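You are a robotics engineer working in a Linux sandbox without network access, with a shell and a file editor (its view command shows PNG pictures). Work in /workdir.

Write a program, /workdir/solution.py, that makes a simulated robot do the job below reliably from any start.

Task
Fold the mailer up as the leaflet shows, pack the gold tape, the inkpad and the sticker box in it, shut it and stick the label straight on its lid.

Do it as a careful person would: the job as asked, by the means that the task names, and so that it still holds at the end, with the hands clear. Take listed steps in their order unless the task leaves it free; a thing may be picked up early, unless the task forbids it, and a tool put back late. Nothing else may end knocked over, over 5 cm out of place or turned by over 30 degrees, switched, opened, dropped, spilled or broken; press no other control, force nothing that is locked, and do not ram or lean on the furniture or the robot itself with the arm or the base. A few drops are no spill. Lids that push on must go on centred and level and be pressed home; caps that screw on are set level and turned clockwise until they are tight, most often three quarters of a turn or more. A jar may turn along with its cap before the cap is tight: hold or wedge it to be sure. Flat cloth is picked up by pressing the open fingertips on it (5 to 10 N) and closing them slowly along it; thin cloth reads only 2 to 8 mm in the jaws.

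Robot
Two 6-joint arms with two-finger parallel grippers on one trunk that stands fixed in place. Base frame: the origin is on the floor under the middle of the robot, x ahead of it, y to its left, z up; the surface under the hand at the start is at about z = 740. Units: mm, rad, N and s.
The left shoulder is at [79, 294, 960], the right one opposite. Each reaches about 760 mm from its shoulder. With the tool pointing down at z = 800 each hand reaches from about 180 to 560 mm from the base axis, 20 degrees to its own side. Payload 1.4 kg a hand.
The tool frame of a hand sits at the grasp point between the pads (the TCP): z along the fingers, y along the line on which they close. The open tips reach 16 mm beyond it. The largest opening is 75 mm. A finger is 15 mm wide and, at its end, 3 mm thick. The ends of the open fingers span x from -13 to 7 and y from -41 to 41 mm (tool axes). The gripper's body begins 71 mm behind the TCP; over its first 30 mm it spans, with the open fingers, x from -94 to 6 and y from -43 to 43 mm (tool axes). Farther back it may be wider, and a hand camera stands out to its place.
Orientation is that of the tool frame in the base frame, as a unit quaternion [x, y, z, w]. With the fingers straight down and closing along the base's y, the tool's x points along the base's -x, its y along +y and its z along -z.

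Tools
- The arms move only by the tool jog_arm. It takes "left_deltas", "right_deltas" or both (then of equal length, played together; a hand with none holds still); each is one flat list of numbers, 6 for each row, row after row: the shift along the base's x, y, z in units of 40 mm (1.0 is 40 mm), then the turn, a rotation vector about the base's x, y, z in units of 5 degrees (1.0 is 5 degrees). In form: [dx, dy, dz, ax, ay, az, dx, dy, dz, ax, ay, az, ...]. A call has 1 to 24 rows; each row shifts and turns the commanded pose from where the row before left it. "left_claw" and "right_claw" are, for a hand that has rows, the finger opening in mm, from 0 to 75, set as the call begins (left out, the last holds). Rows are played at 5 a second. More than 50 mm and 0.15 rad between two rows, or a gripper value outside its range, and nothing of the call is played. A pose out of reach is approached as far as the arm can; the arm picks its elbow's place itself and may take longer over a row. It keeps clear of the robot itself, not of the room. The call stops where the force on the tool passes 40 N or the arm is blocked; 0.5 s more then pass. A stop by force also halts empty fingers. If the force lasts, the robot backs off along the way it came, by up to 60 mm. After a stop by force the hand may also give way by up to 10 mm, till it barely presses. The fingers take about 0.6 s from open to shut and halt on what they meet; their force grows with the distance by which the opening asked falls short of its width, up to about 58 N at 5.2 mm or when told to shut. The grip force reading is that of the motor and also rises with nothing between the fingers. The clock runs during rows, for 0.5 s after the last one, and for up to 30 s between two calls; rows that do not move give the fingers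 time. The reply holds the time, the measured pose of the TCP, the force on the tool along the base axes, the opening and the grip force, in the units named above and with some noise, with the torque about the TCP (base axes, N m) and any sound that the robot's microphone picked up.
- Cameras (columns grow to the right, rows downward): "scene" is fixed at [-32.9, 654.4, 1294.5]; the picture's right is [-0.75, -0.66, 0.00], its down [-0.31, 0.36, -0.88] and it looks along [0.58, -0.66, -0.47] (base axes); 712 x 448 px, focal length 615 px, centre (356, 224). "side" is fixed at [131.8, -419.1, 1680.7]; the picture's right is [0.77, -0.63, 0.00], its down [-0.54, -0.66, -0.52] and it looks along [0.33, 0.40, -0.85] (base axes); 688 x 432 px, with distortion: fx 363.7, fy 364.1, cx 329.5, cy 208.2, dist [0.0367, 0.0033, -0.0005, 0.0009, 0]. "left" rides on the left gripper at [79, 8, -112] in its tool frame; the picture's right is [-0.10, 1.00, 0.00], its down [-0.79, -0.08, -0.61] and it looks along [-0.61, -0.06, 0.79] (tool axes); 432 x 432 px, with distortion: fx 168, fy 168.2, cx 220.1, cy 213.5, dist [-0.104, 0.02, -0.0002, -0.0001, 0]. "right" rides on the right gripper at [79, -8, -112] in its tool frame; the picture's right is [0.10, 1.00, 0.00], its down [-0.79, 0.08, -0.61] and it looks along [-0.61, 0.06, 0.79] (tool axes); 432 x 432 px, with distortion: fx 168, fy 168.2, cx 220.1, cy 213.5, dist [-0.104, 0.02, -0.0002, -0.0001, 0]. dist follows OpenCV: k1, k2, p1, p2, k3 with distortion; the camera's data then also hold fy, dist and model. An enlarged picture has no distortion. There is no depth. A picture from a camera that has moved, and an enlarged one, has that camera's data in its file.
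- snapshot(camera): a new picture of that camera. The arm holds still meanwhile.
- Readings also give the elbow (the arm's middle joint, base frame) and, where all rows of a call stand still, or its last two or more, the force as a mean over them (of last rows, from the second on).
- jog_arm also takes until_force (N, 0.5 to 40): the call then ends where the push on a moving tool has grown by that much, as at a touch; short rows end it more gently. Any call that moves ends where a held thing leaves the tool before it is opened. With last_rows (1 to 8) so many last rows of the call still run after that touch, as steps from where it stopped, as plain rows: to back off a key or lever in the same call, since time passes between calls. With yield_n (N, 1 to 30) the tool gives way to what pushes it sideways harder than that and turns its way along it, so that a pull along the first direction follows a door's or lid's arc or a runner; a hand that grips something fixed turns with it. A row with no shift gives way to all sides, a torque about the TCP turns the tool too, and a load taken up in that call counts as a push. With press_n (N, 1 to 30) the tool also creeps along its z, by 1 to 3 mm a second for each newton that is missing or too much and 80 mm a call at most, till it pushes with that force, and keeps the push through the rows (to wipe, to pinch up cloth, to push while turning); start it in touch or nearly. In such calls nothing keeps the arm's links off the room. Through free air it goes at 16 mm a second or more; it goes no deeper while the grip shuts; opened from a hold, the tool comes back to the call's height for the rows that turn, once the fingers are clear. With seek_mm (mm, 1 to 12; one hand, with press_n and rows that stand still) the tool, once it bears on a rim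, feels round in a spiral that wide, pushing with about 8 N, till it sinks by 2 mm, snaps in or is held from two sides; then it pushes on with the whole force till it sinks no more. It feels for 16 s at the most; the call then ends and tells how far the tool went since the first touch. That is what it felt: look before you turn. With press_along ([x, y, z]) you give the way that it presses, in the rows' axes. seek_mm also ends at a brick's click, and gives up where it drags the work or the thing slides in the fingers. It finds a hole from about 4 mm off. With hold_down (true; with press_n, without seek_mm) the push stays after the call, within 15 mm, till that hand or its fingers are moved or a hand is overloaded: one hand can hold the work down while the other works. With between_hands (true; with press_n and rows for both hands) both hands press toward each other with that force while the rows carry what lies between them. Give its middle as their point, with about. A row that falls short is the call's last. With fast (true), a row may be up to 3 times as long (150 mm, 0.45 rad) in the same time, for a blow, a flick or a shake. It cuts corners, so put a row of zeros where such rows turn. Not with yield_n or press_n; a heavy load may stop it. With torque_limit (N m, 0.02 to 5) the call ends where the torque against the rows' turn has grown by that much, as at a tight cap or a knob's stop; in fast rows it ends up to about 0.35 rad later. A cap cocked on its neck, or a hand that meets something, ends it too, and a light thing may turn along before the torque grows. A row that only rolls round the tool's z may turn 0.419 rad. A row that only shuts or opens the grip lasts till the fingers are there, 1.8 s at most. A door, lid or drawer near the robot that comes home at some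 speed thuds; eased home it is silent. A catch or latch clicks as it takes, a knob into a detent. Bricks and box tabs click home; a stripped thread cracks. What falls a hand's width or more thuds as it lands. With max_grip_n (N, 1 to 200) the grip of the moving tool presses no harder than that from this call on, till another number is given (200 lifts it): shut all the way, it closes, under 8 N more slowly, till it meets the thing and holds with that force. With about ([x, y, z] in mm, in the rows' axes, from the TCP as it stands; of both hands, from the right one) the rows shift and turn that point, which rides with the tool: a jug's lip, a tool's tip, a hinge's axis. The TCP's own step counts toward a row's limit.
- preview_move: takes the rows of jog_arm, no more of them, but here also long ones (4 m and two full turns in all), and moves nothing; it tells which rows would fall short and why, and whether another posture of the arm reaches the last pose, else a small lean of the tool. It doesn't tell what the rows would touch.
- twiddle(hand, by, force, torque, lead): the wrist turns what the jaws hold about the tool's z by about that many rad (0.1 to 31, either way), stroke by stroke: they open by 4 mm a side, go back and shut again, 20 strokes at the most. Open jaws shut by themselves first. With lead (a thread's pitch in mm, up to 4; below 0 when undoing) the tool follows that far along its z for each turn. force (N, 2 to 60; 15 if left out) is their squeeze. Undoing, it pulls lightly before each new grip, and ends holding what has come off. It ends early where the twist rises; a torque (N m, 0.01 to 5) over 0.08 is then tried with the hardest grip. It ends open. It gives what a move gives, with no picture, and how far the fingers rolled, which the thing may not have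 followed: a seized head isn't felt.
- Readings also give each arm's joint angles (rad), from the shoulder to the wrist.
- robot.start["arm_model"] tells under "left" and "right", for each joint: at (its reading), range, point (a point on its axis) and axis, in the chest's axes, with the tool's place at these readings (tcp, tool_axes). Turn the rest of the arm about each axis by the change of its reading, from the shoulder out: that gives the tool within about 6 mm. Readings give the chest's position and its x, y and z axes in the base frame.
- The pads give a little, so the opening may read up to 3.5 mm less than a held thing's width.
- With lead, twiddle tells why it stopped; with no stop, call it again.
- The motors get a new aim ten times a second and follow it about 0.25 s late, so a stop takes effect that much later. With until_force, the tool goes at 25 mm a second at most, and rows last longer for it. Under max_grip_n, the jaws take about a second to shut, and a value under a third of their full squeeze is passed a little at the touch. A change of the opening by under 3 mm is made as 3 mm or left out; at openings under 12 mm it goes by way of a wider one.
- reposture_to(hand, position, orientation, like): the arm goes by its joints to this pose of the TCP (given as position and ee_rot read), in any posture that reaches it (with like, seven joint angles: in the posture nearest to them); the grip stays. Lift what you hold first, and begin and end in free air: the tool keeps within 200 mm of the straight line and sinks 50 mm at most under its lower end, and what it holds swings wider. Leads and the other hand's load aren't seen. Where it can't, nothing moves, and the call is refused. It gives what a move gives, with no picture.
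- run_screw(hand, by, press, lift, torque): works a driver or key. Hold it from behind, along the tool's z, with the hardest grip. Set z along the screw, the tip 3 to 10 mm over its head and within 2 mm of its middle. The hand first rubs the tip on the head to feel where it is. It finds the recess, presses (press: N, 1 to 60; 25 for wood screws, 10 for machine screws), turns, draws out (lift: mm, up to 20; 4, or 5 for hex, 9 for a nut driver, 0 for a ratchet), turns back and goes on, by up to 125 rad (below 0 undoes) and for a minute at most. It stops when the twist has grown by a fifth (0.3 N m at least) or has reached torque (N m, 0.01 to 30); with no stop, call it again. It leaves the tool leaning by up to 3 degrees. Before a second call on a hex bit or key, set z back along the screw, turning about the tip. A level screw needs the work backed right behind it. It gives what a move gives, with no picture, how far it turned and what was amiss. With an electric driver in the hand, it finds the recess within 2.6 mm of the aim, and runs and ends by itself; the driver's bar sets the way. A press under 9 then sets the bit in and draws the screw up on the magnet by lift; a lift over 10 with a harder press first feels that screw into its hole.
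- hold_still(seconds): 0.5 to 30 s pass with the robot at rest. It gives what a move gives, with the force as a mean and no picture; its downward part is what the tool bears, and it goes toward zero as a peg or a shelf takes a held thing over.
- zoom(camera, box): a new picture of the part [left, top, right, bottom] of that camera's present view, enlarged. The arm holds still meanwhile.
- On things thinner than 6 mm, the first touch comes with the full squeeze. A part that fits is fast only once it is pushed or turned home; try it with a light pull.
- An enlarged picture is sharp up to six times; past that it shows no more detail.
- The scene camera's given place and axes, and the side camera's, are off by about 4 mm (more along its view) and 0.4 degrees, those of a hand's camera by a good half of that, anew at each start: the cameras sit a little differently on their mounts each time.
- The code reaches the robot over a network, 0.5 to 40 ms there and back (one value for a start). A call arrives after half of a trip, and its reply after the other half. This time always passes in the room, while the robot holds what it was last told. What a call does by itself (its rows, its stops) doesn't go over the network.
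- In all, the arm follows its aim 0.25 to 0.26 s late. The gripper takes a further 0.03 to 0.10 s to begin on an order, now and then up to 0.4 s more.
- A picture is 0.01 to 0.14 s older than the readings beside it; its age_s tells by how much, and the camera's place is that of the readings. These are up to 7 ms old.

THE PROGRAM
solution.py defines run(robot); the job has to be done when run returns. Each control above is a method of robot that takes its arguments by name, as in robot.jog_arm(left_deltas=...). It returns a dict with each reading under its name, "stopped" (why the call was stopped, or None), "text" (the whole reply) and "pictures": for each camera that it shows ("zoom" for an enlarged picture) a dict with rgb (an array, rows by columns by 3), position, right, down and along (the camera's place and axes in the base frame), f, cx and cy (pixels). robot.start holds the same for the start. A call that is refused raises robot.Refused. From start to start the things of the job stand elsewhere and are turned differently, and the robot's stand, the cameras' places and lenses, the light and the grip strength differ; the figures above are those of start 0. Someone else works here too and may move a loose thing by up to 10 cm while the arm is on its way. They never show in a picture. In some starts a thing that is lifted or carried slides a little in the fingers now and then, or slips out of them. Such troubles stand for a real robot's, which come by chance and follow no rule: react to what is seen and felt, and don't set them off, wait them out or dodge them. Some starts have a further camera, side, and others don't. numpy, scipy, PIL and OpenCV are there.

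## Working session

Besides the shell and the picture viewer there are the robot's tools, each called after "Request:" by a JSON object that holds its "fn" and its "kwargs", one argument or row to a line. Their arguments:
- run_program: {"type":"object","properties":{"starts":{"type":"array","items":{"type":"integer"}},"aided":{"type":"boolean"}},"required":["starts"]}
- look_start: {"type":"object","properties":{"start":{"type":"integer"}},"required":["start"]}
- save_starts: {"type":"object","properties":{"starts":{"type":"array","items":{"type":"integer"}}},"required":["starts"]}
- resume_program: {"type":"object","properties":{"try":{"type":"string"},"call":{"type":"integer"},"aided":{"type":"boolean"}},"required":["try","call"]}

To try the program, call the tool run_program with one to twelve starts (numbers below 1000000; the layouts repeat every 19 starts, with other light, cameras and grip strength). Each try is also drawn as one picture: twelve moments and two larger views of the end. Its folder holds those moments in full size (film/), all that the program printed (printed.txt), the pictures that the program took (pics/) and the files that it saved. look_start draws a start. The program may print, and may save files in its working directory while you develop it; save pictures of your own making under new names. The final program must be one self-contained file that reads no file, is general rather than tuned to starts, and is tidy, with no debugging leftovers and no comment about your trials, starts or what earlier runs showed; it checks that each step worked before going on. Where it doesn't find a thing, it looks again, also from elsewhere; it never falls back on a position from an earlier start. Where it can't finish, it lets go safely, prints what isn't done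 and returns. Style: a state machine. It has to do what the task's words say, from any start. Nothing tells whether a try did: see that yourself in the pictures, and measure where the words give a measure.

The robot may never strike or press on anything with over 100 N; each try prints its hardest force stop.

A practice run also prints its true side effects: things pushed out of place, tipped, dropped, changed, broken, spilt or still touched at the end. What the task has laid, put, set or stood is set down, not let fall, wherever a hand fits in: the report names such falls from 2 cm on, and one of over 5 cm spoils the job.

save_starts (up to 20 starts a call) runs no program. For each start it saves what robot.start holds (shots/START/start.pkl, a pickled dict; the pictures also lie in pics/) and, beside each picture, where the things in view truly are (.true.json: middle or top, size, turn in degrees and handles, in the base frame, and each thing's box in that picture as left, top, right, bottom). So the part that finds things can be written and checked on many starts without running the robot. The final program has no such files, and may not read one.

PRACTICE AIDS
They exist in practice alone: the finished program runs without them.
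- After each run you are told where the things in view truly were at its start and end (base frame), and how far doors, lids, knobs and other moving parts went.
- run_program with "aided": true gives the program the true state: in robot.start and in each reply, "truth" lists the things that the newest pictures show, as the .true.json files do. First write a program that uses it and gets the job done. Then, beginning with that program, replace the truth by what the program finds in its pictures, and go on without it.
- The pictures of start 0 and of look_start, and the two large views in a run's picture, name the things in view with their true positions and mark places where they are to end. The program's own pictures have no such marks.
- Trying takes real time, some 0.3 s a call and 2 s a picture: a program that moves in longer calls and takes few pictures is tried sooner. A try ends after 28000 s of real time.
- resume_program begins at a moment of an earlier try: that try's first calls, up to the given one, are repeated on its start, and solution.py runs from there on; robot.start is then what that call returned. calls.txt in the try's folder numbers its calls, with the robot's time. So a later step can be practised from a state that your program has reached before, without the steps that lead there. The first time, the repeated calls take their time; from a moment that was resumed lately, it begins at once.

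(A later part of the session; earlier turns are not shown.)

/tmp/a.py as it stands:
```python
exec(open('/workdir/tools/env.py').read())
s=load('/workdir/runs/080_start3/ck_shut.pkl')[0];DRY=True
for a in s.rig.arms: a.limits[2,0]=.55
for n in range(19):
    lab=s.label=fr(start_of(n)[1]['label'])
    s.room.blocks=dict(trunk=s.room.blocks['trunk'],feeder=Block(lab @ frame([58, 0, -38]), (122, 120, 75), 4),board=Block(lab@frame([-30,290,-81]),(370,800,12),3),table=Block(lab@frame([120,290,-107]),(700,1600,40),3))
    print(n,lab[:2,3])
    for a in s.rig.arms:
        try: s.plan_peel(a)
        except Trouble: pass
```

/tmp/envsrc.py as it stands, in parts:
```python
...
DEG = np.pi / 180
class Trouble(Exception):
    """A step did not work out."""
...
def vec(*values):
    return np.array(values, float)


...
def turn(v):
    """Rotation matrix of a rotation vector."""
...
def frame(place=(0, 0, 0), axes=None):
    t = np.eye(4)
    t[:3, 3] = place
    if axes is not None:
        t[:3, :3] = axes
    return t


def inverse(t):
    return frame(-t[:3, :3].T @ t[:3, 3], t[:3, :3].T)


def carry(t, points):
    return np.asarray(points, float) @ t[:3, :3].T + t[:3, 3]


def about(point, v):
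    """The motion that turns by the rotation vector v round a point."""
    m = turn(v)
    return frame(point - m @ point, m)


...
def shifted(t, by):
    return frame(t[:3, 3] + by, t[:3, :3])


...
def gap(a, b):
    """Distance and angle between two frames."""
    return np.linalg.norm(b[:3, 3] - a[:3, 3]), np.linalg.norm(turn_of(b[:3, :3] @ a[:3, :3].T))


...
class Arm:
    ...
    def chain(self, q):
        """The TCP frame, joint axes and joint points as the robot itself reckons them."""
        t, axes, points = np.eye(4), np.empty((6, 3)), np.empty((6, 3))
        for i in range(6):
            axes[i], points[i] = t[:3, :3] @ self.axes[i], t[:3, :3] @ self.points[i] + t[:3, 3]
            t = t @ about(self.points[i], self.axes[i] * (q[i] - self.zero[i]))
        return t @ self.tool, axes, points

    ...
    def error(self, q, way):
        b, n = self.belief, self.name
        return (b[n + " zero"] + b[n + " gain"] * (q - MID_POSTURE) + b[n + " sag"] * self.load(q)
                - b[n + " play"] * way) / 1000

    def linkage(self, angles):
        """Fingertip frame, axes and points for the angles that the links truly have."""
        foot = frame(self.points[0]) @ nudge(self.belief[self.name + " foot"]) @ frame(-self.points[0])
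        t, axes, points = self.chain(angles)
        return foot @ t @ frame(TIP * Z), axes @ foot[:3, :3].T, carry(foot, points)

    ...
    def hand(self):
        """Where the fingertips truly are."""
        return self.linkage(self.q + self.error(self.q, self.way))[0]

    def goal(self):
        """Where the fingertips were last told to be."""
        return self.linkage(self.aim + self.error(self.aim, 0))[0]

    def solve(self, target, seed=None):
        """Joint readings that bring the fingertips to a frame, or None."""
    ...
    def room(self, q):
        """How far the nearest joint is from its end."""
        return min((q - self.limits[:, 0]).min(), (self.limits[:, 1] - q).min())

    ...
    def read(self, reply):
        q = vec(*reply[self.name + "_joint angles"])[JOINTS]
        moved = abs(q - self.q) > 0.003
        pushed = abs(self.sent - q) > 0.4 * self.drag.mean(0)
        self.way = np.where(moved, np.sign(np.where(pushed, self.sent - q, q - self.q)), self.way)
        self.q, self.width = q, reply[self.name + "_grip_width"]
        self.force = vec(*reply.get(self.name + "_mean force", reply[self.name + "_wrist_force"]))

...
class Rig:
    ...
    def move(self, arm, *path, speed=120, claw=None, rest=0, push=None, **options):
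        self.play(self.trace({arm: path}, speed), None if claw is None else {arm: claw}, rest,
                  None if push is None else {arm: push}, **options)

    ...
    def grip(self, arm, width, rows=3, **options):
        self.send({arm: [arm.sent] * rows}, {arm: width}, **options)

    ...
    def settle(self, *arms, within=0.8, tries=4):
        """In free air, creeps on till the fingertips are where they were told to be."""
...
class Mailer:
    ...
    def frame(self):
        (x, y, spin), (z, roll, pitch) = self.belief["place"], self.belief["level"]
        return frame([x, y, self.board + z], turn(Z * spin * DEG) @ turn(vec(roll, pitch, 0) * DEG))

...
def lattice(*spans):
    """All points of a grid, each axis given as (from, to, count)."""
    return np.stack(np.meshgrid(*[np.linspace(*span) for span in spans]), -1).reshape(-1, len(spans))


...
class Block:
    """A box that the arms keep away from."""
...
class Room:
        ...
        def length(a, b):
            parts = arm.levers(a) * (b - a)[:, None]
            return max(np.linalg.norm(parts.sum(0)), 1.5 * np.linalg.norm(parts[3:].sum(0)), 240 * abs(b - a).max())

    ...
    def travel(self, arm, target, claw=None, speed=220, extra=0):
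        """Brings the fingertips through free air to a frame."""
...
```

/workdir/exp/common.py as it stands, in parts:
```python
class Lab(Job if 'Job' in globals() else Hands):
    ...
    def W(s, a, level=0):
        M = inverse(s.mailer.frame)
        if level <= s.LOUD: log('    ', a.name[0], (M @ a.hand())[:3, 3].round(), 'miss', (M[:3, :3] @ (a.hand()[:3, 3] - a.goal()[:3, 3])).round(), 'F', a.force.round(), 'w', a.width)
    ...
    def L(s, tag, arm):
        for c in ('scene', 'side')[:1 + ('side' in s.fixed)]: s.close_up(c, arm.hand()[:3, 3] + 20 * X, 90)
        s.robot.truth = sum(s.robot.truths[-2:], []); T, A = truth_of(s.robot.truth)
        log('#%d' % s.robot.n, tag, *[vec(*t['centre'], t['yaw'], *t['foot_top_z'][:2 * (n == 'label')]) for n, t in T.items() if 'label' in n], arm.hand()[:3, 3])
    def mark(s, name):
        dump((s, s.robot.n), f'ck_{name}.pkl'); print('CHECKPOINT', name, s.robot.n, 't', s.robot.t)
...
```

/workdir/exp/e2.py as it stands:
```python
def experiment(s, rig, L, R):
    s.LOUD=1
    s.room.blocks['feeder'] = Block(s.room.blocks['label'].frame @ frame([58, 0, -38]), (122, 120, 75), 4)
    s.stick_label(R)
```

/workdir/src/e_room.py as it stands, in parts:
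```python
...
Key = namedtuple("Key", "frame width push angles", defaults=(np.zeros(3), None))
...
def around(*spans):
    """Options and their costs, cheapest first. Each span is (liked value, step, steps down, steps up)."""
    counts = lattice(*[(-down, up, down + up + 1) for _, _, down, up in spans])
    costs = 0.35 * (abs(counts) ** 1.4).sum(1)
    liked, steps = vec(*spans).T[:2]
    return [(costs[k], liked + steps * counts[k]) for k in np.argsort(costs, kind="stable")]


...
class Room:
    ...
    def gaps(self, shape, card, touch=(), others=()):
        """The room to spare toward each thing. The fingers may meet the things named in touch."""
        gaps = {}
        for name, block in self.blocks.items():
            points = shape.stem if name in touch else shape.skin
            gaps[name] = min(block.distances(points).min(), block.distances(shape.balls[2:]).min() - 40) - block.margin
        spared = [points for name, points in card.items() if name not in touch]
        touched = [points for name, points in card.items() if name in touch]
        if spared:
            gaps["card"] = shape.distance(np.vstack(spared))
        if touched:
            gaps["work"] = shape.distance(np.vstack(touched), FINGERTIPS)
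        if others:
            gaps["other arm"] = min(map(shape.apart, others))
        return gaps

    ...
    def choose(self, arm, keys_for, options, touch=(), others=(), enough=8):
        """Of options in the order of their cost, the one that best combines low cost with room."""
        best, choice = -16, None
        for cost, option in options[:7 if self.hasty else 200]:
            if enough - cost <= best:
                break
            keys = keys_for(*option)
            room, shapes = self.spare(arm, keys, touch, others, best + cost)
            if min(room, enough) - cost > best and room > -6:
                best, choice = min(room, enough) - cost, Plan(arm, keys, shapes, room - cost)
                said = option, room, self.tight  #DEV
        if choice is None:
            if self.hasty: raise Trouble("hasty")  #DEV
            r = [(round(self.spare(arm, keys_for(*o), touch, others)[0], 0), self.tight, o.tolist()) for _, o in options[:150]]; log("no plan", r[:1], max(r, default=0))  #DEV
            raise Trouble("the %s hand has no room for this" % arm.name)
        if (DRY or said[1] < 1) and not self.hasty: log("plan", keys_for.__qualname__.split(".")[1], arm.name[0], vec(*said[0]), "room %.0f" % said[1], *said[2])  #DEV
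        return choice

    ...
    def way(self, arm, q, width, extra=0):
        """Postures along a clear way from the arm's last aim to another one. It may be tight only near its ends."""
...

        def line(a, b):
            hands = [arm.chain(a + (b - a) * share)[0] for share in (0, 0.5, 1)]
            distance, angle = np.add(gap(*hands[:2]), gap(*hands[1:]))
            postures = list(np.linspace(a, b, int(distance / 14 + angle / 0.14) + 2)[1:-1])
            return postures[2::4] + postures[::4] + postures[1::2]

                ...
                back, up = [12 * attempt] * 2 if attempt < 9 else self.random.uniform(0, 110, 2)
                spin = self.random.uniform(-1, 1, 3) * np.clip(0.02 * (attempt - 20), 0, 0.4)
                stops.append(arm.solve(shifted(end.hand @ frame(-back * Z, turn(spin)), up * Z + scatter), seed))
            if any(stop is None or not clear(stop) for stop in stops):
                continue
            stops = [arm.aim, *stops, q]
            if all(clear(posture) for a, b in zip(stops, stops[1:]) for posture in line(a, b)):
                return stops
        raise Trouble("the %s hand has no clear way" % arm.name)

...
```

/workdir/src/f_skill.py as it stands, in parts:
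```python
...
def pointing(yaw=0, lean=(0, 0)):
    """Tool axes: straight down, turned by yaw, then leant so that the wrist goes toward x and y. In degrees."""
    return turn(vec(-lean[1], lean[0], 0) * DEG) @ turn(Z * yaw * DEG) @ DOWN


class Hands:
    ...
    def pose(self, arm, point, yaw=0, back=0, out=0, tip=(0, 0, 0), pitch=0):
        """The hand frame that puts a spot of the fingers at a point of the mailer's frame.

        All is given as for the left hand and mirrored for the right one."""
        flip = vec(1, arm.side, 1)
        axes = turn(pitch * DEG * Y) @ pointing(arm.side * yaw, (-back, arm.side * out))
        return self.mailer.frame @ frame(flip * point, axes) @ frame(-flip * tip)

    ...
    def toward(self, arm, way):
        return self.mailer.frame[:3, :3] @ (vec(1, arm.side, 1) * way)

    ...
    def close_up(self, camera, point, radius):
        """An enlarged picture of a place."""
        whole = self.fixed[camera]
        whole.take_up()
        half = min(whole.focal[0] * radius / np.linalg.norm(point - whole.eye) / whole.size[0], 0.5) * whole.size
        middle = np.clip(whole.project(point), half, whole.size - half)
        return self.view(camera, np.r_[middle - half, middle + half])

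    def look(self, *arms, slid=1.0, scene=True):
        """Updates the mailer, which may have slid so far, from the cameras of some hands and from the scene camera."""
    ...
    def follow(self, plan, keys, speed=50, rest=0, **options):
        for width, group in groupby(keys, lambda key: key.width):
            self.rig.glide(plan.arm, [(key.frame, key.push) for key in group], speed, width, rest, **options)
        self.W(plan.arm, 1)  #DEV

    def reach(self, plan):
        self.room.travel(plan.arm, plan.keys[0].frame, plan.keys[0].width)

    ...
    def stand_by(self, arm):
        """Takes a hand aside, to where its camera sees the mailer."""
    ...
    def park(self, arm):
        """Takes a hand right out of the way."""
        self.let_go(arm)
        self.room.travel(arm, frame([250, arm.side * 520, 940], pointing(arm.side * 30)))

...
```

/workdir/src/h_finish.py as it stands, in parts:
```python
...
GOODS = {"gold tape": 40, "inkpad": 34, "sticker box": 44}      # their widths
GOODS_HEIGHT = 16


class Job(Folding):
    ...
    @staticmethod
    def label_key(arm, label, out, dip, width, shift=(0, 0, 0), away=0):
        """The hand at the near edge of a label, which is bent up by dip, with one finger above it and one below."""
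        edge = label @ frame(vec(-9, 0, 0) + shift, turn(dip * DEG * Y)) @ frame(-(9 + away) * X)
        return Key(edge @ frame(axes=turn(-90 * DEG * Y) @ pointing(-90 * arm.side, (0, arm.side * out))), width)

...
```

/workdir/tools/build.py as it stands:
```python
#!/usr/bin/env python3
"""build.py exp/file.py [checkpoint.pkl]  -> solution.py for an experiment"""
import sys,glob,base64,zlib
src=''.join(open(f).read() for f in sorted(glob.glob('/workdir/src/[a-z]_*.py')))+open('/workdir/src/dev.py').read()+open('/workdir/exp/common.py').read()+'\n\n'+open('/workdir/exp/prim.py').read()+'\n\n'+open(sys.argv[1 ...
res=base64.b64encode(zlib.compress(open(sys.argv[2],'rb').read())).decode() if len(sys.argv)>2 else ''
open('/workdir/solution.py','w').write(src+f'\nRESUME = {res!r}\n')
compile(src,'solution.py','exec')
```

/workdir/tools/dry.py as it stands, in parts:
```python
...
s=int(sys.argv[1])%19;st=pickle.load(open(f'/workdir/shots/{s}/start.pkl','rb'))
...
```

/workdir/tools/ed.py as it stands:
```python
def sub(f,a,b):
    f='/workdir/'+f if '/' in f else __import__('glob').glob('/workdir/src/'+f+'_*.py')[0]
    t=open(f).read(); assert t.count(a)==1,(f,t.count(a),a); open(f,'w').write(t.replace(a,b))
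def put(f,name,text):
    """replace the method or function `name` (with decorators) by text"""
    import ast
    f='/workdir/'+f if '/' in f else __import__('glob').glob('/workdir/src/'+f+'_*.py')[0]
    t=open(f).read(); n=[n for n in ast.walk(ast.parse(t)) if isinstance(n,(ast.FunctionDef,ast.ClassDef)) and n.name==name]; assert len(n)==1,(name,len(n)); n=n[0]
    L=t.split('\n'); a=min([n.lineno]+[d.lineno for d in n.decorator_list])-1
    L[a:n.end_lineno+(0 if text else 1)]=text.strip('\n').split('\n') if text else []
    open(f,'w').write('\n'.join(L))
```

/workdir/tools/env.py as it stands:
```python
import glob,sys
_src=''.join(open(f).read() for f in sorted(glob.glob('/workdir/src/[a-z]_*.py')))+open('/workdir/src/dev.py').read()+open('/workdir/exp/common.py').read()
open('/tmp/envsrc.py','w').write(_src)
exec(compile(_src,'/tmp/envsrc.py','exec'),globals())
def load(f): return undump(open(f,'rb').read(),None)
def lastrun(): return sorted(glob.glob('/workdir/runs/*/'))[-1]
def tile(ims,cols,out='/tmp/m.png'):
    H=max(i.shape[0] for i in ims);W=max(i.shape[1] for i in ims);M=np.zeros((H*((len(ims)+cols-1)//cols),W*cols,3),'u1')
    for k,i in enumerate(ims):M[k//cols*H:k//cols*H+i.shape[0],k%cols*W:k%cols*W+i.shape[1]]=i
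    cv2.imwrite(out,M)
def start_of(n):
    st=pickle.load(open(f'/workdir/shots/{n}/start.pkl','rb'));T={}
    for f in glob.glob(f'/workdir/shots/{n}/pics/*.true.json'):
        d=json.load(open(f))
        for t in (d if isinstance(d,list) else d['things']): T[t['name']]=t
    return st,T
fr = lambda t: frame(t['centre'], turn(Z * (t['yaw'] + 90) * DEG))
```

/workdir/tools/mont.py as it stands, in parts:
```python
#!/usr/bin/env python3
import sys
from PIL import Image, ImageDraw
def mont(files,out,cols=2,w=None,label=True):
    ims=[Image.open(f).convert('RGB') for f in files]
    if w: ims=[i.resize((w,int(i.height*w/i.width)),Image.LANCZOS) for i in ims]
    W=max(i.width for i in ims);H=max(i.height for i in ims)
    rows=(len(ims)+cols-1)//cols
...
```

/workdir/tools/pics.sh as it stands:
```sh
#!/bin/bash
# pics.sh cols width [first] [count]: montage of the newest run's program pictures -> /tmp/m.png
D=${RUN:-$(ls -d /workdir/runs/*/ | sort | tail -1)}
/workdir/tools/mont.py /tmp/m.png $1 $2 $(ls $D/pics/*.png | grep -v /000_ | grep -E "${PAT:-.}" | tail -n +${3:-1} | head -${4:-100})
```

```bash
cd /workdir; sed -i 's/^    def label_key(arm/    @staticmethod\n    def label_key(arm/' src/h_finish.py
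tools/build.py exp/e2.py runs/080_start3/ck_shut.pkl && tools/dry.py 3 | tail -20
```

```text
plan plan_peel r [10,23] room 4 joints 10
plan plan_stick r [30] room 10 trunk 6
plan stand_by l [-50,200,140,-25] room 33 other arm 0
plan plan_stick r [30] room 10 trunk 6
plan plan_dab l [-70,10] room 9 aim 2
    near other right [ 6. 18.] row 0 of 3
plan stand_by l [-50,200,140,-25] room 33 other arm 0
dry done 73 s; cpu 2
```

Request:
{"fn": "resume_program", "kwargs": {
  "try": "080_start3",
  "call": 365,
  "aided": true
}}

```text
start 3: the program ran to its end; ended at 671 s after 63 calls; force stops 0; side effects: none; picture: runs/085_start3/film.png
truly, at the start (base frame, mm): mailer middle [411.0, 23.0, 753.0], turned -89.0 degrees; gold tape middle [512.0, 368.0, 760.0], turned -58.0 degrees; mailer inside top [415.0, 23.0, 755.0], turned -89.0 degrees; inkpad middle [635.0, 299.0, 760.0], turned -61.0 degrees; sticker box middle [556.0, 181.0, 760.0], turned 89.0 degrees; label middle [520.0, -266.0, 827.0], turned -89.0 degrees; mailer right front ear middle [337.0, -88.0, 753.0], turned to -0.0 degrees (shut 90.0, open 0.0); mailer front wall middle [334.0, 21.0, 753.0], turned to 0.0 degrees (shut 90.0, open 0.0); mailer right outer wall middle [413.0, -94.0, 753.0], turned to 0.0 degrees (shut 90.0, open 0.0); mailer right wall top middle [413.0, -123.0, 753.0], turned to -0.0 degrees (shut 90.0, open 0.0); mailer right inner wall middle [414.0, -151.0, 753.0], turned to -0.0 degrees (shut 90.0, open 0.0); mailer left front ear middle [334.0, 131.0, 753.0], turned to -0.0 degrees (shut 90.0, open 0.0); mailer right back ear middle [488.0, -86.0, 753.0], turned to 0.0 degrees (shut 90.0, open 0.0); mailer back wall middle [488.0, 24.0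, 753.0], turned to -0.0 degrees (shut 90.0, open 0.0); blue project board middle [484.0, 24.0, 746.0], turned -89.0 degrees; mailer left outer wall middle [409.0, 139.0, 753.0], turned to 0.0 degrees (shut 90.0, open 0.0)
truly, at the end (base frame, mm): mailer middle [410.0, 24.0, 753.0], turned -93.0 degrees; gold tape middle [512.0, 368.0, 760.0], turned -58.0 degrees; inkpad middle [635.0, 299.0, 760.0], turned -61.0 degrees; sticker box middle [556.0, 181.0, 760.0], turned 89.0 degrees; label middle [530.0, -122.0, 827.0], turned -127.0 degrees; mailer front wall middle [358.0, 27.0, 779.0], turned to 89.2 degrees (shut 90.0, open 0.0); mailer tuck flap middle [361.0, 26.0, 778.0], turned to 88.1 degrees (shut 90.0, open 0.0); mailer lid middle [410.0, 24.0, 802.0], turned to 91.4 degrees (shut 90.0, open 0.0); mailer right front ear middle [375.0, -62.0, 778.0], turned to 89.4 degrees (shut 90.0, open 0.0); mailer right lid wing middle [406.0, -55.0, 784.0], turned to 90.6 degrees (shut 90.0, open 0.0); mailer right wall top middle [405.0, -64.0, 804.0], turned to 91.4 degrees (shut 90.0, open 0.0); mailer right inner wall middle [405.0, -60.0, 780.0], turned to 87.8 degrees (shut 90.0, open 0.0); mailer left lid wing middle [415.0, 104.0, 784.0], turned to 88.8 degrees (shut 90.0, open 0.0); mailer left wall top middle [415.0, 112.0, 805.0], turned to 85.1 degrees (shut 90.0, open 0.0); mailer right outer wall middle [405.0, -67.0, 779.0], turned to 89.4 degrees (shut 90.0, open 0.0); mailer left inner wall middle [414.0, 108.0, 780.0], turned to 94.1 degrees (shut 90.0, open 0.0)
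truly, parts that move: mailer right front ear turns from 90 (shut) to 0 (open) degrees: -0 at the start, -0 to 89.4 on the way, 89.4 at the end; mailer front wall turns from 90 (shut) to 0 (open) degrees: 0 at the start, 0 to 89.3 on the way, 89.2 at the end; mailer right outer wall turns from 90 (shut) to 0 (open) degrees: 0 at the start, 0 to 89.4 on the way, 89.4 at the end; mailer right wall top turns from 90 (shut) to 0 (open) degrees: -0 at the start, -0 to 91.4 on the way, 91.4 at the end; mailer right inner wall turns from 90 (shut) to 0 (open) degrees: -0 at the start, -0 to 87.8 on the way, 87.8 at the end; mailer left front ear turns from 90 (shut) to 0 (open) degrees: -0 at the start, -0 to -0 on the way, -0 at the end; mailer right back ear turns from 90 (shut) to 0 (open) degrees: 0 at the start, 0 to 0 on the way, 0 at the end; mailer back wall turns from 90 (shut) to 0 (open) degrees: -0 at the start, -0 to 91.3 on the way, 91.3 at the end
     r [111,-285,77] miss [1,1,-1] F [-1,0,2] w 24.0
CHECKPOINT pinch 374 t 614.8
     r [111,-285,83] miss [-0,-0,2] F [-2,0,-1] w 0.0
     r [114,-286,85] miss [-1,-1,2] F [-4,0,2] w 0.0
#378 lifted [520,-266,836,-89,827,845] [575,-265,789,-89] [506.3,-266.8,836.6]
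     r [116,-286,84] miss [-1,-1,-0] F [-4,-1,0] w 0.0
#381 lifted [520,-266,837,-89,827,846] [575,-265,789,-89] [508.7,-266.8,835.7]
     r [116,-285,85] miss [-5,-0,-9] F [-4,1,-4] w 0.0
#384 lifted [520,-266,837,-89,827,846] [575,-265,789,-89] [509.1,-266,836.8]
     r [118,-285,88] miss [-14,-1,-14] F [-6,0,-5] w 0.0
#387 lifted [520,-266,837,-89,827,846] [575,-265,789,-89] [510.4,-266.2,840.5]
     r [117,-285,88] miss [-24,-2,-28] F [-7,-0,-7] w 0.0
#390 lifted [520,-266,837,-89,827,846] [575,-265,789,-89] [510.2,-266.3,839.9]
     r [126,-284,100] miss [-25,-2,-30] F [-8,-1,-10] w 0.0
#393 lifted [528,-265,847,-89,836,859] [579,-265,795,-89] [518.9,-266.1,852.2]
     r [144,-283,121] miss [-10,-1,-33] F [-7,0,-12] w 0.0
#396 lifted [547,-265,864,-89,849,879] [589,-265,805,-89] [536.5,-265.9,872.7]
   ! 397 stopped in row 16 (right hand): the held thing left the tool; the commanded pose is now the measured one
#403 saw 0.95  LT=85(74) LI=94(84) RT=91(106) at [410,24,-3] err [-0.4,1.1,-0.1]
CHECKPOINT label 403 t 647.5
     r [-13,2,85] miss [-1,2,-0] F [-0,1,1] w 0.0
#410 hover [530,-122,827,-127,827,828] [397.7,26.4,837.5]
     r [-18,1,57] miss [0,1,-0] F [0,0,3] w 0.0
#413 laid [530,-122,827,-127,827,828] [391.9,26.4,808.7]
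     l [13,22,52] miss [-3,-0,-2] F [2,-0,6] w 0.0
#417 dabbed [530,-122,827,-127,827,828] [391.7,27,809]
     r [-14,1,62] miss [1,1,0] F [-1,-0,-2] w 12.0
#420 open [530,-122,827,-127,827,828] [395.7,26.6,814.4]
     r [-59,2,65] miss [1,2,-1] F [2,1,-2] w 12.0
#423 out [530,-122,827,-127,827,828] [350.5,30.1,816.5]
#428 end [530,-122,827,-127,827,828] [350.4,29.4,816.9]
```

```bash
cd /workdir; PAT=zoom tools/pics.sh 6 320
```

```text
(no output)
```

View /tmp/m.png

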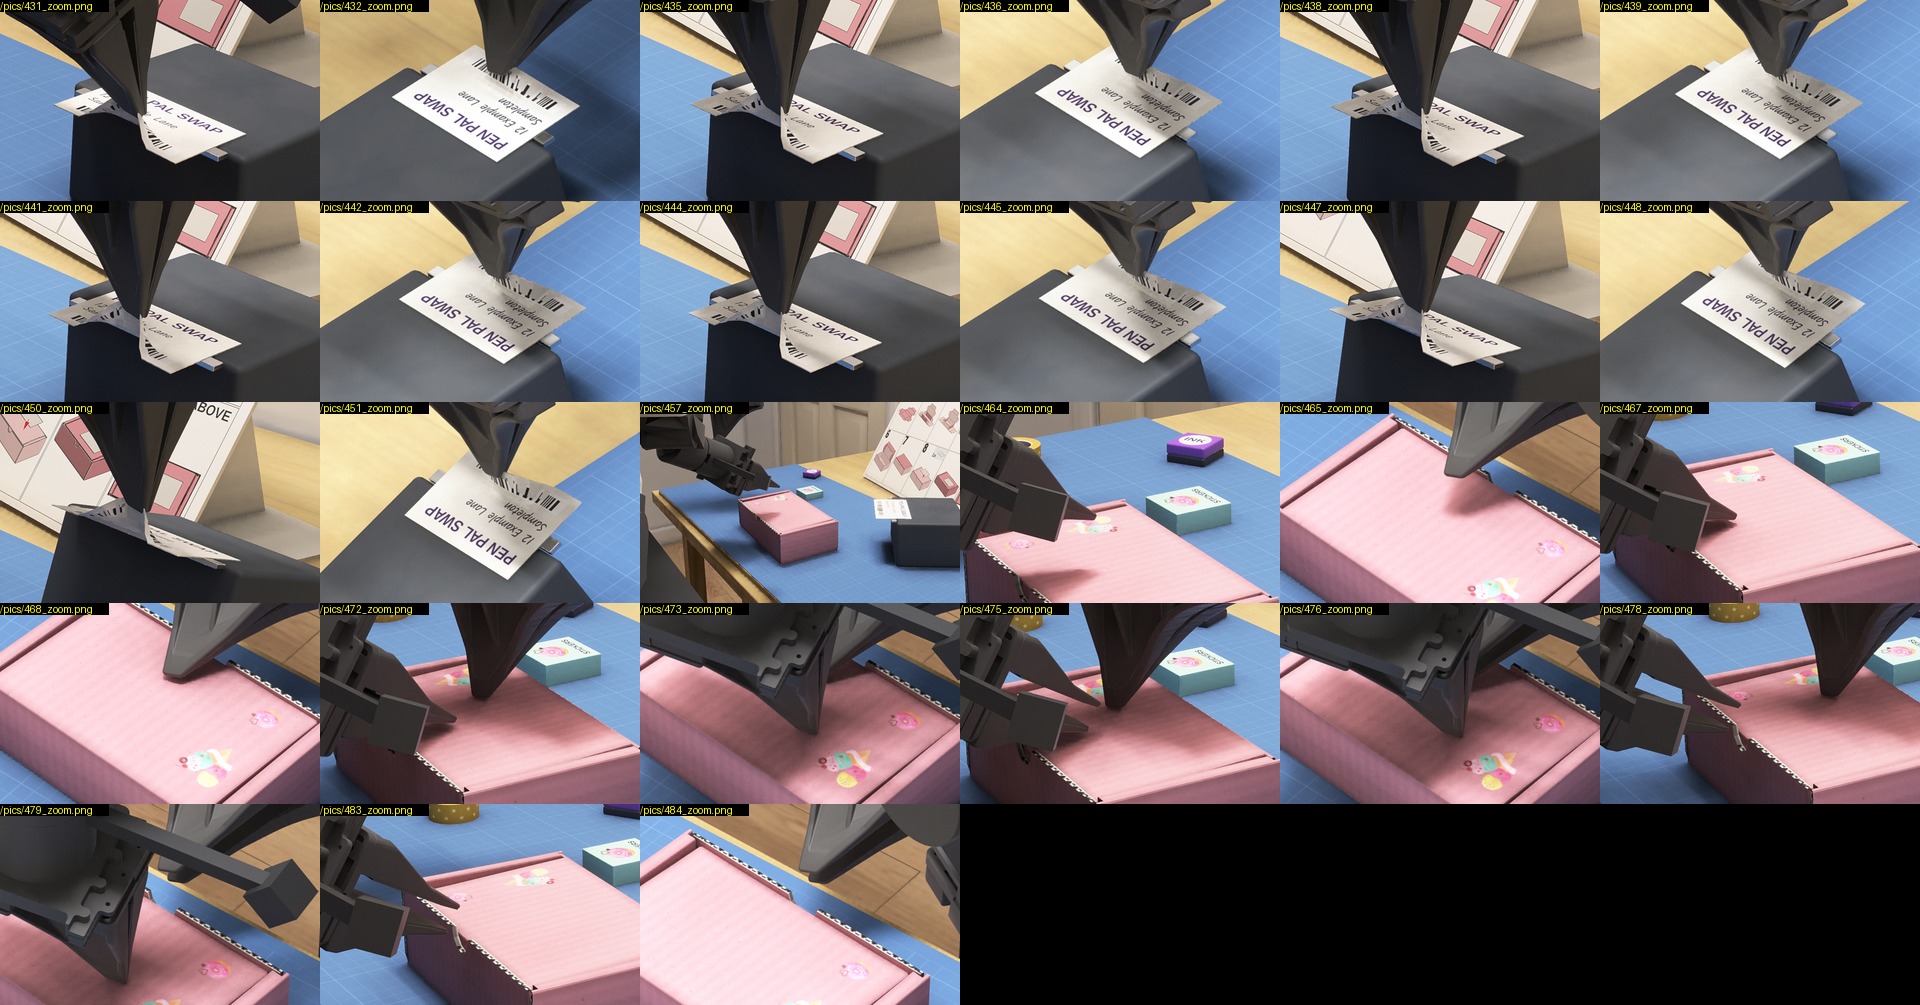

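```bash
cd /workdir
cat > exp/e2.py <<'E'
def experiment(s, rig, L, R):
    s.LOUD=1
    lab = s.room.blocks['label'].frame
    s.room.blocks['feeder'] = Block(lab @ frame([58, 0, -38]), (122, 120, 75), 4)
    s.park(L)
    K = lambda w, away=0: s.label_key(R, np.eye(4), 20, 23, w, (0, 38, 0), away).frame
    s.room.travel(R, lab @ K(24, 30), 24)
    rig.move(R, lab @ K(24), speed=40); rig.settle(R); rig.grip(R, 0)
    for roll, y, z in ((0, 0, 6), (0, -2, 14), (20, -2, 10), (35, -6, 20), (35, -14, 36), (35, -24, 52), (35, -36, 68), (20, -40, 85), (0, -20, 90)):
        rig.move(R, lab @ frame([0, y, z]) @ about(vec(0, 26, 0), roll * DEG * X) @ K(0), speed=30, rest=1)
        s.W(R, 1); s.L('lift', R)
        if gap(R.hand(), R.goal())[0] > 26: break
    s.mark('label')
E
tools/build.py exp/e2.py runs/080_start3/ck_shut.pkl && tools/dry.py 3 | tail -20
```

```text
sol.Trouble: the right hand cannot reach [ 502. -238.  857.] [('experiment', 2207), ('move', 415), ('trace', 389)]
dry done 27 s; cpu 0
```

```bash
cd /workdir; cat > exp/e2.py <<'E'
def experiment(s, rig, L, R):
    s.LOUD=1
    label = s.room.blocks.pop('label'); lab = label.frame
    s.room.blocks['feeder'] = Block(lab @ frame([58, 0, -38]), (122, 120, 75), 4)
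    s.park(L)
    def keys_for(end, out, dip):
        K = lambda w, away=0: s.label_key(R, np.eye(4), out, dip, w, (0, 38 * end, 0), away).frame
        return [Key(lab @ K(24, 30), 24), Key(lab @ K(24), 24)] + [Key(lab @ frame([0, y * end, z]) @ about(vec(0, 26 * end, 0), end * roll * DEG * X) @ K(0), 0)
           for roll, y, z in ((0, 0, 6), (0, -2, 14), (15, -2, 10), (28, -6, 20), (28, -14, 36), (28, -24, 52), (28, -36, 68), (20, -40, 85), (0, -20, 90))]
    for end in (-1, 1): plan = s.room.choose(R, keys_for, around((end, 2, 0, 0), (20, 10, 4, 2), (23, 4, 1, 6)), enough=5)
    s.room.blocks['label'] = label
    s.reach(plan); s.follow(plan, plan.keys[1:2], 40); rig.settle(R); rig.grip(R, 0)
    for k in plan.keys[2:]:
        s.follow(plan, [k], 30, 1); s.L('lift', R)
        if gap(R.hand(), R.goal())[0] > 26: break
    s.mark('label')
E
sed -i 's/keys_for.__qualname__.split(".")\[1\]/keys_for.__qualname__.split(".")[-3]/' src/e_room.py
tools/build.py exp/e2.py runs/080_start3/ck_shut.pkl && tools/dry.py 3 | tail -20
```

```text
plan experiment r [-1,10,27] room 6 joints 5
plan experiment r [1,10,23] room 12 feeder 2
dry done 35 s; cpu 1
```

Request:
{"fn": "resume_program", "kwargs": {
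  "try": "080_start3",
  "call": 365,
  "aided": true
}}

```text
start 3: the program ran to its end; ended at 629 s after 37 calls; force stops 0; side effects: swap label is still touched; picture: runs/086_start3/film.png
truly, at the start (base frame, mm): mailer middle [411.0, 23.0, 753.0], turned -89.0 degrees; gold tape middle [512.0, 368.0, 760.0], turned -58.0 degrees; mailer inside top [415.0, 23.0, 755.0], turned -89.0 degrees; inkpad middle [635.0, 299.0, 760.0], turned -61.0 degrees; sticker box middle [556.0, 181.0, 760.0], turned 89.0 degrees; label middle [520.0, -266.0, 827.0], turned -89.0 degrees; mailer right front ear middle [337.0, -88.0, 753.0], turned to -0.0 degrees (shut 90.0, open 0.0); mailer front wall middle [334.0, 21.0, 753.0], turned to 0.0 degrees (shut 90.0, open 0.0); mailer right outer wall middle [413.0, -94.0, 753.0], turned to 0.0 degrees (shut 90.0, open 0.0); mailer right wall top middle [413.0, -123.0, 753.0], turned to -0.0 degrees (shut 90.0, open 0.0); mailer right inner wall middle [414.0, -151.0, 753.0], turned to -0.0 degrees (shut 90.0, open 0.0); mailer left front ear middle [334.0, 131.0, 753.0], turned to -0.0 degrees (shut 90.0, open 0.0); mailer right back ear middle [488.0, -86.0, 753.0], turned to 0.0 degrees (shut 90.0, open 0.0); mailer back wall middle [488.0, 24.0, 753.0], turned to -0.0 degrees (shut 90.0, open 0.0); blue project board middle [484.0, 24.0, 746.0], turned -89.0 degrees; mailer left outer wall middle [409.0, 139.0, 753.0], turned to 0.0 degrees (shut 90.0, open 0.0)
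truly, at the end (base frame, mm): mailer middle [410.0, 24.0, 753.0], turned -93.0 degrees; gold tape middle [512.0, 368.0, 760.0], turned -58.0 degrees; inkpad middle [635.0, 299.0, 760.0], turned -61.0 degrees; sticker box middle [556.0, 181.0, 760.0], turned 89.0 degrees; label middle [517.0, -284.0, 906.0], turned -92.0 degrees; label feeder middle [573.0, -265.0, 789.0], turned -88.0 degrees; mailer right wall top middle [405.0, -64.0, 804.0], turned to 91.4 degrees (shut 90.0, open 0.0); mailer right outer wall middle [405.0, -67.0, 779.0], turned to 89.4 degrees (shut 90.0, open 0.0); mailer right inner wall middle [405.0, -60.0, 780.0], turned to 87.8 degrees (shut 90.0, open 0.0); mailer back wall middle [461.0, 21.0, 779.0], turned to 91.2 degrees (shut 90.0, open 0.0); mailer lid middle [410.0, 24.0, 802.0], turned to 91.1 degrees (shut 90.0, open 0.0); blue project board middle [484.0, 24.0, 746.0], turned -89.0 degrees; mailer front wall middle [358.0, 27.0, 779.0], turned to 89.3 degrees (shut 90.0, open 0.0); letter b peg middle [628.0, -563.0, 764.0], turned -180.0 degrees; letter e peg middle [670.0, -542.0, 764.0], turned 0.0 degrees; mailer left lid wing middle [415.0, 104.0, 784.0], turned to 88.8 degrees (shut 90.0, open 0.0)
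truly, parts that move: mailer right front ear turns from 90 (shut) to 0 (open) degrees: -0 at the start, -0 to -0 on the way, -0 at the end; mailer front wall turns from 90 (shut) to 0 (open) degrees: 0 at the start, 0 to 89.3 on the way, 89.3 at the end; mailer right outer wall turns from 90 (shut) to 0 (open) degrees: 0 at the start, 0 to 89.4 on the way, 89.4 at the end; mailer right wall top turns from 90 (shut) to 0 (open) degrees: -0 at the start, -0 to 91.4 on the way, 91.4 at the end; mailer right inner wall turns from 90 (shut) to 0 (open) degrees: -0 at the start, -0 to 87.8 on the way, 87.8 at the end; mailer left front ear turns from 90 (shut) to 0 (open) degrees: -0 at the start, -0 to -0 on the way, -0 at the end; mailer right back ear turns from 90 (shut) to 0 (open) degrees: 0 at the start, 0 to 0 on the way, 0 at the end; mailer back wall turns from 90 (shut) to 0 (open) degrees: -0 at the start, -0 to 91.2 on the way, 91.2 at the end
     r [108,-246,78] miss [1,1,-0] F [-1,0,2] w 24.0
     r [107,-249,79] miss [0,-2,-6] F [8,1,-8] w 0.0
#378 lift [520,-266,831,-89,827,835] [574,-265,789,-89] [502.3,-229.9,830.7]
     r [106,-250,79] miss [-1,0,-13] F [10,1,-9] w 0.0
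#381 lift [519,-266,832,-88,827,836] [573,-265,789,-88] [500.8,-230.2,831.1]
     r [106,-251,86] miss [-1,-0,-6] F [1,0,3] w 0.0
#384 lift [519,-267,836,-88,827,844] [573,-265,789,-88] [501.1,-231.9,837.8]
     r [107,-257,102] miss [-1,-1,-2] F [1,0,-1] w 0.0
#387 lift [520,-270,845,-87,827,862] [573,-265,789,-88] [501.6,-238.1,853.9]
     r [110,-264,122] miss [2,1,2] F [1,1,-2] w 0.0
#390 lift [522,-274,855,-88,827,882] [573,-265,789,-88] [503.9,-244.9,874]
     r [111,-274,139] miss [2,1,3] F [1,0,-2] w 0.0
#393 lift [520,-281,867,-91,834,899] [573,-265,789,-88] [504.1,-254.8,890.8]
     r [111,-285,154] miss [1,1,2] F [-0,2,-3] w 0.0
#396 lift [519,-293,881,-91,849,914] [573,-265,789,-88] [503.7,-266.1,906]
     r [111,-290,170] miss [1,-1,3] F [0,-0,-2] w 0.0
#399 lift [519,-300,901,-92,872,929] [573,-265,789,-88] [503.6,-270.9,922]
     r [108,-268,165] miss [-1,-0,-3] F [-1,-1,1] w 0.0
#402 lift [517,-284,906,-92,890,922] [573,-265,789,-88] [501.8,-248.6,917.5]
CHECKPOINT label 402 t 628.9
```

```bash
cd /workdir; PAT=zoom tools/pics.sh 6 320
```

```text
(no output)
```

View /tmp/m.png

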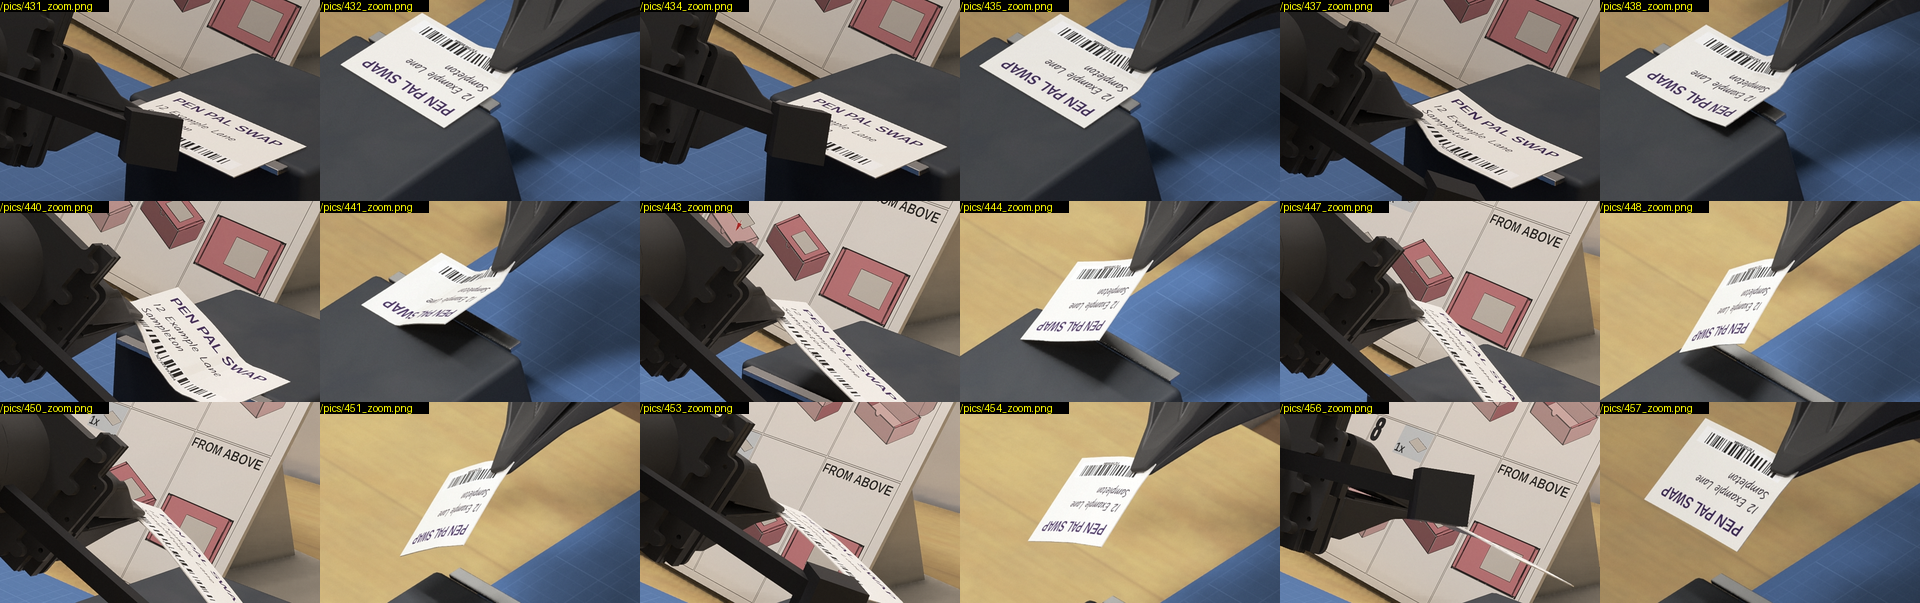

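```bash
cd /workdir
python3 - <<'E'
p='/workdir/src/h_finish.py';t=open(p).read()
t=t[:t.index('    @staticmethod\n    def label_key')]+'''    @staticmethod
    def on_corner(arm, end, out, dip, shift=(0, 0, 0)):
        """In a label's frame, the hand that holds one of its near corners, bent up by dip."""
        axes = turn(-90 * DEG * Y) @ pointing(-90 * arm.side, (0, arm.side * out))
        return frame([-9.3, 37 * end, 0], turn(dip * DEG * Y)) @ frame(vec(-9.4, 0, 0) + shift, axes)

    def plan_peel(self, arm, label):
        """Takes a corner that overhangs the feeder and rolls it up, so that the label peels off along its length."""
        def keys_for(end, out, dip):
            deeper, lower = 18.7 * (1 - np.cos(min(dip, 44) * DEG)), max(0, 18.7 * np.sin(dip * DEG) - 8)
            keys = [Key(label @ self.on_corner(arm, end, out, dip, shift), 26)
                    for shift in ((-30, 0, -lower), (deeper, 0, -lower), (deeper, 0, 0))]
            for roll, y, z in ((0, 0, 0), (16, 0, 1), (28, 3, 12), (28, 12, 32), (28, 24, 52), (28, 34, 70), (20, 36, 88)):
                peeled = frame([0, -end * y, z]) @ about(26 * end * Y, end * roll * DEG * X)
                keys.append(Key(label @ peeled @ self.on_corner(arm, end, out, dip), 0))
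            return keys

        return self.room.choose(arm, keys_for, around((1, 2, 1, 0), (20, 10, 4, 1), (23, 6, 0, 5)), ("label",), enough=5)

    def plan_stick(self, arm, end, out, askew=np.eye(4)):
        """Sets the label's far edge on the lid, lowers the rest round that edge and draws the finger out from under it."""
        label = self.mailer.frame @ frame(LID_TOP * Z) @ inverse(askew)

        def keys_for(dip):
            keys = [Key(label @ frame(up * Z) @ about(28 * X, tilt * DEG * Y) @ about(37 * end * Y, -end * tilt / 5 * DEG * X)
                        @ self.on_corner(arm, end, out, dip - tilt), 0) for up, tilt in ((30, dip), (9, dip), (0, dip), (0, dip / 2), (0, 0))]
            free = label @ self.on_corner(arm, end, out, dip, (0, 0, 6))
            return keys + [Key(free, 12), Key(shifted(free, self.toward(arm, (-30, 0, 3))), 12)]

        return self.room.choose(arm, keys_for, around((22, 4, 0, 5)), ("lid", "flap", "front"), enough=5)

    def plan_dabs(self, arm, spots, others):
        """Presses on some spots of the lid with the closed fingertips."""
        def keys_for(yaw, out):
            return [Key(self.pose(arm, vec(x, arm.side * y, LID_TOP + up), yaw, -3, out), 0, -push * Z)
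                    for k, (x, y) in enumerate(spots) for up, push in ((7 if k else 30, 0), (2, 0), (0, 4), (0, 4), (7, 0))]

        return self.room.choose(arm, keys_for, around((-80, 20, 0, 3), (0, 5, 0, 5)), ("lid",), others, 8)

    def stick_label(self, arm):
        other = self.rig.other(arm)
        end, out = 1, 10
        self.reach(self.plan_stick(arm, end, out))
        self.stand_by(other)
        self.look(other, slid=2)
        self.close_up(other.name, carry(self.mailer.frame, 90 * Z), 80)
        plan = self.plan_stick(arm, end, out)
        self.follow(plan, plan.keys[1:2], 30)
        self.rig.settle(arm)
        self.L('hover', arm)  #DEV
        self.follow(plan, plan.keys[2:5], 15, 1)
        self.L('laid', arm)  #DEV
        dab = self.plan_dabs(other, [(3, -5 * end)], plan.shapes[4:])
        self.reach(dab)
        self.follow(dab, dab.keys[1:4], 25, 1)
        self.L('dabbed', arm)  #DEV
        self.follow(plan, plan.keys[5:6], 30, 2)
        self.L('open', arm)  #DEV
        self.follow(plan, plan.keys[6:], 15, 1)
        self.L('out', arm)  #DEV
        self.stand_by(arm)
        self.follow(dab, dab.keys[4:], 25)
        dab = self.plan_dabs(other, lattice((19, -19, 3), (-35 * end, 35 * end, 6)), self.room.other(other))
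        self.follow(dab, dab.keys, 40)
        self.stand_by(other)
        for hand in self.rig.arms: self.close_up(hand.name, carry(self.mailer.frame, 54 * Z), 110)
        self.L('end', arm)  #DEV
'''
t=t.replace("GOODS_HEIGHT = 16\n","GOODS_HEIGHT = 16\nLID_TOP = 52.5\n")
open(p,'w').write(t)
exec(open('/workdir/tools/ed.py').read())
sub('e','''            points = shape.stem if name in touch else shape.skin
''','''            points = shape.skin if name not in touch else shape.balls if name == "label" else shape.stem
''')
E
cat > exp/e2.py <<'E'
def experiment(s, rig, L, R):
    s.LOUD=1; s.room.blocks.pop('label')
    s.stick_label(R)
E
tools/build.py exp/e2.py runs/086_start3/ck_label.pkl && tools/dry.py 3 | tail -20
sed -i 's/for a in s.rig.arms:\n        try/XX/; s/s.plan_peel(a)/a is s.right and s.plan_peel(a,lab)/' /tmp/a.py; python3 /tmp/a.py | cut -c1-160 | sed 's/plan plan_peel//' | tr '\n' ' '
```

```text
plan plan_stick r [26] room 10 trunk 6
plan stand_by l [-50,200,140,-25] room 31 other arm 0
plan plan_stick r [26] room 10 trunk 6
plan plan_dabs l [-80,0] room 14 aim 3
plan stand_by r [-50,200,140,-5] room 22 other arm 0
sol.Trouble: the right hand has no clear way [('experiment', 2195), ('stick_label', 2023), ('stand_by', 1263), ('reach', 1249), ('travel', 1172), ('way', 1147)]
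dry done 24 s; cpu 1
0 [ 552. -279.]  r [1,10,23] room 10 feeder 3 1 [ 552. -266.]  r [1,10,23] room 10 feeder 3 2 [ 426. -300.]  r [1,20,41] room 5 feeder 1 3 [ 520. -266.]  r [1,10,23] room 10 joints 5 4 [ 371. -314.]  r [1,-20,35] room 6 joints 5 5 [ 563. -212.]  r [1,20,23] room 5 joints 5 6 [ 531. -233.]  r [1,10,23] room 10 feeder 3 7 [ 455. -350.]  r [1,20,35] room 8 feeder 1 8 [ 420. -161.]  r [1,10,29] room 9 joints 7 9 [ 355. -280.]  r [1,-20,29] room 6 joints 5 10 [ 407. -240.]  r [1,-10,23] room 10 joints 6 11 [ 444. -295.]  r [1,30,35] room 7 feeder 1 12 [ 371. -214.]  r [1,-10,29] room 10 feeder 3 13 [ 578. -260.]  r [1,20,23] room 9 feeder 3 14 [ 539. -195.]  r [1,10,23] room 10 feeder 3 15 [ 421. -219.]  r [1,0,29] room 9 joints 5 16 [ 519. -269.]  r [1,10,23] room 9 joints 5 17 [ 559. -169.]  r [1,20,23] room 6 joints 5 18 [ 524. -233.]  r [1,10,23] room 10 feeder 3 
```

```bash
cd /workdir; python3 - <<'E'
exec(open('/workdir/tools/ed.py').read())
p='/workdir/src/e_room.py';t=open(p).read()
a=t.index('        def line(a, b):');b=t.index('        raise Trouble("the %s hand has no clear way"')
t=t[:a]+'''        def passable(a, b):
            hands = [arm.chain(a + (b - a) * share)[0] for share in (0, 0.5, 1)]
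            distance, angle = np.add(gap(*hands[:2]), gap(*hands[1:]))
            postures = list(np.linspace(b, a, int(distance / 14 + angle / 0.14) + 1, False))
            return all(map(clear, postures[::4] + postures[2::4] + postures[1::2]))

        if passable(arm.aim, q):
            return [arm.aim, q]
        trees = [[arm.aim]], [[q]]                              # clear ways that lead from either end
        for attempt in range(400):
            tree, wild = trees[attempt % 2], attempt >= 16
            stops = tree[self.random.integers(len(tree)) * wild]
            back, up = self.random.uniform(0, 80, 2) if wild else [12 * (attempt // 2 + 1)] * 2
            scatter, spin = self.random.uniform(-1, 1, (2, 3)) * [[100], [0.5]] * wild * self.random.uniform()
            hand = arm.linkage(stops[-1] + arm.error(stops[-1], 0))[0]
            stop = arm.solve(shifted(hand @ frame(-back * Z, turn(spin)), up * Z + scatter), stops[-1])
            if stop is not None and passable(stops[-1], stop):
                tree.append(stops + [stop])
                facing = trees[1 - attempt % 2]
                for rest in facing[-1], min(facing, key=lambda way: np.linalg.norm(way[-1] - stop)):
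                    if passable(stop, rest[-1]):
                        return (tree[-1] + rest[::-1])[::-1 if attempt % 2 else 1]
'''+t[b:]
open(p,'w').write(t)
E
tools/build.py exp/e2.py runs/086_start3/ck_label.pkl && tools/dry.py 3 | tail -20
```

```text
plan plan_stick r [26] room 10 trunk 6
plan stand_by l [-50,200,140,-25] room 31 other arm 0
plan plan_stick r [26] room 10 trunk 6
plan plan_dabs l [-80,0] room 14 aim 3
plan stand_by r [-50,200,140,-5] room 22 other arm 0
plan plan_dabs l [-80,10] room 21 aim 12
plan stand_by l [-50,200,140,-25] room 33 other arm 0
dry done 65 s; cpu 3
```

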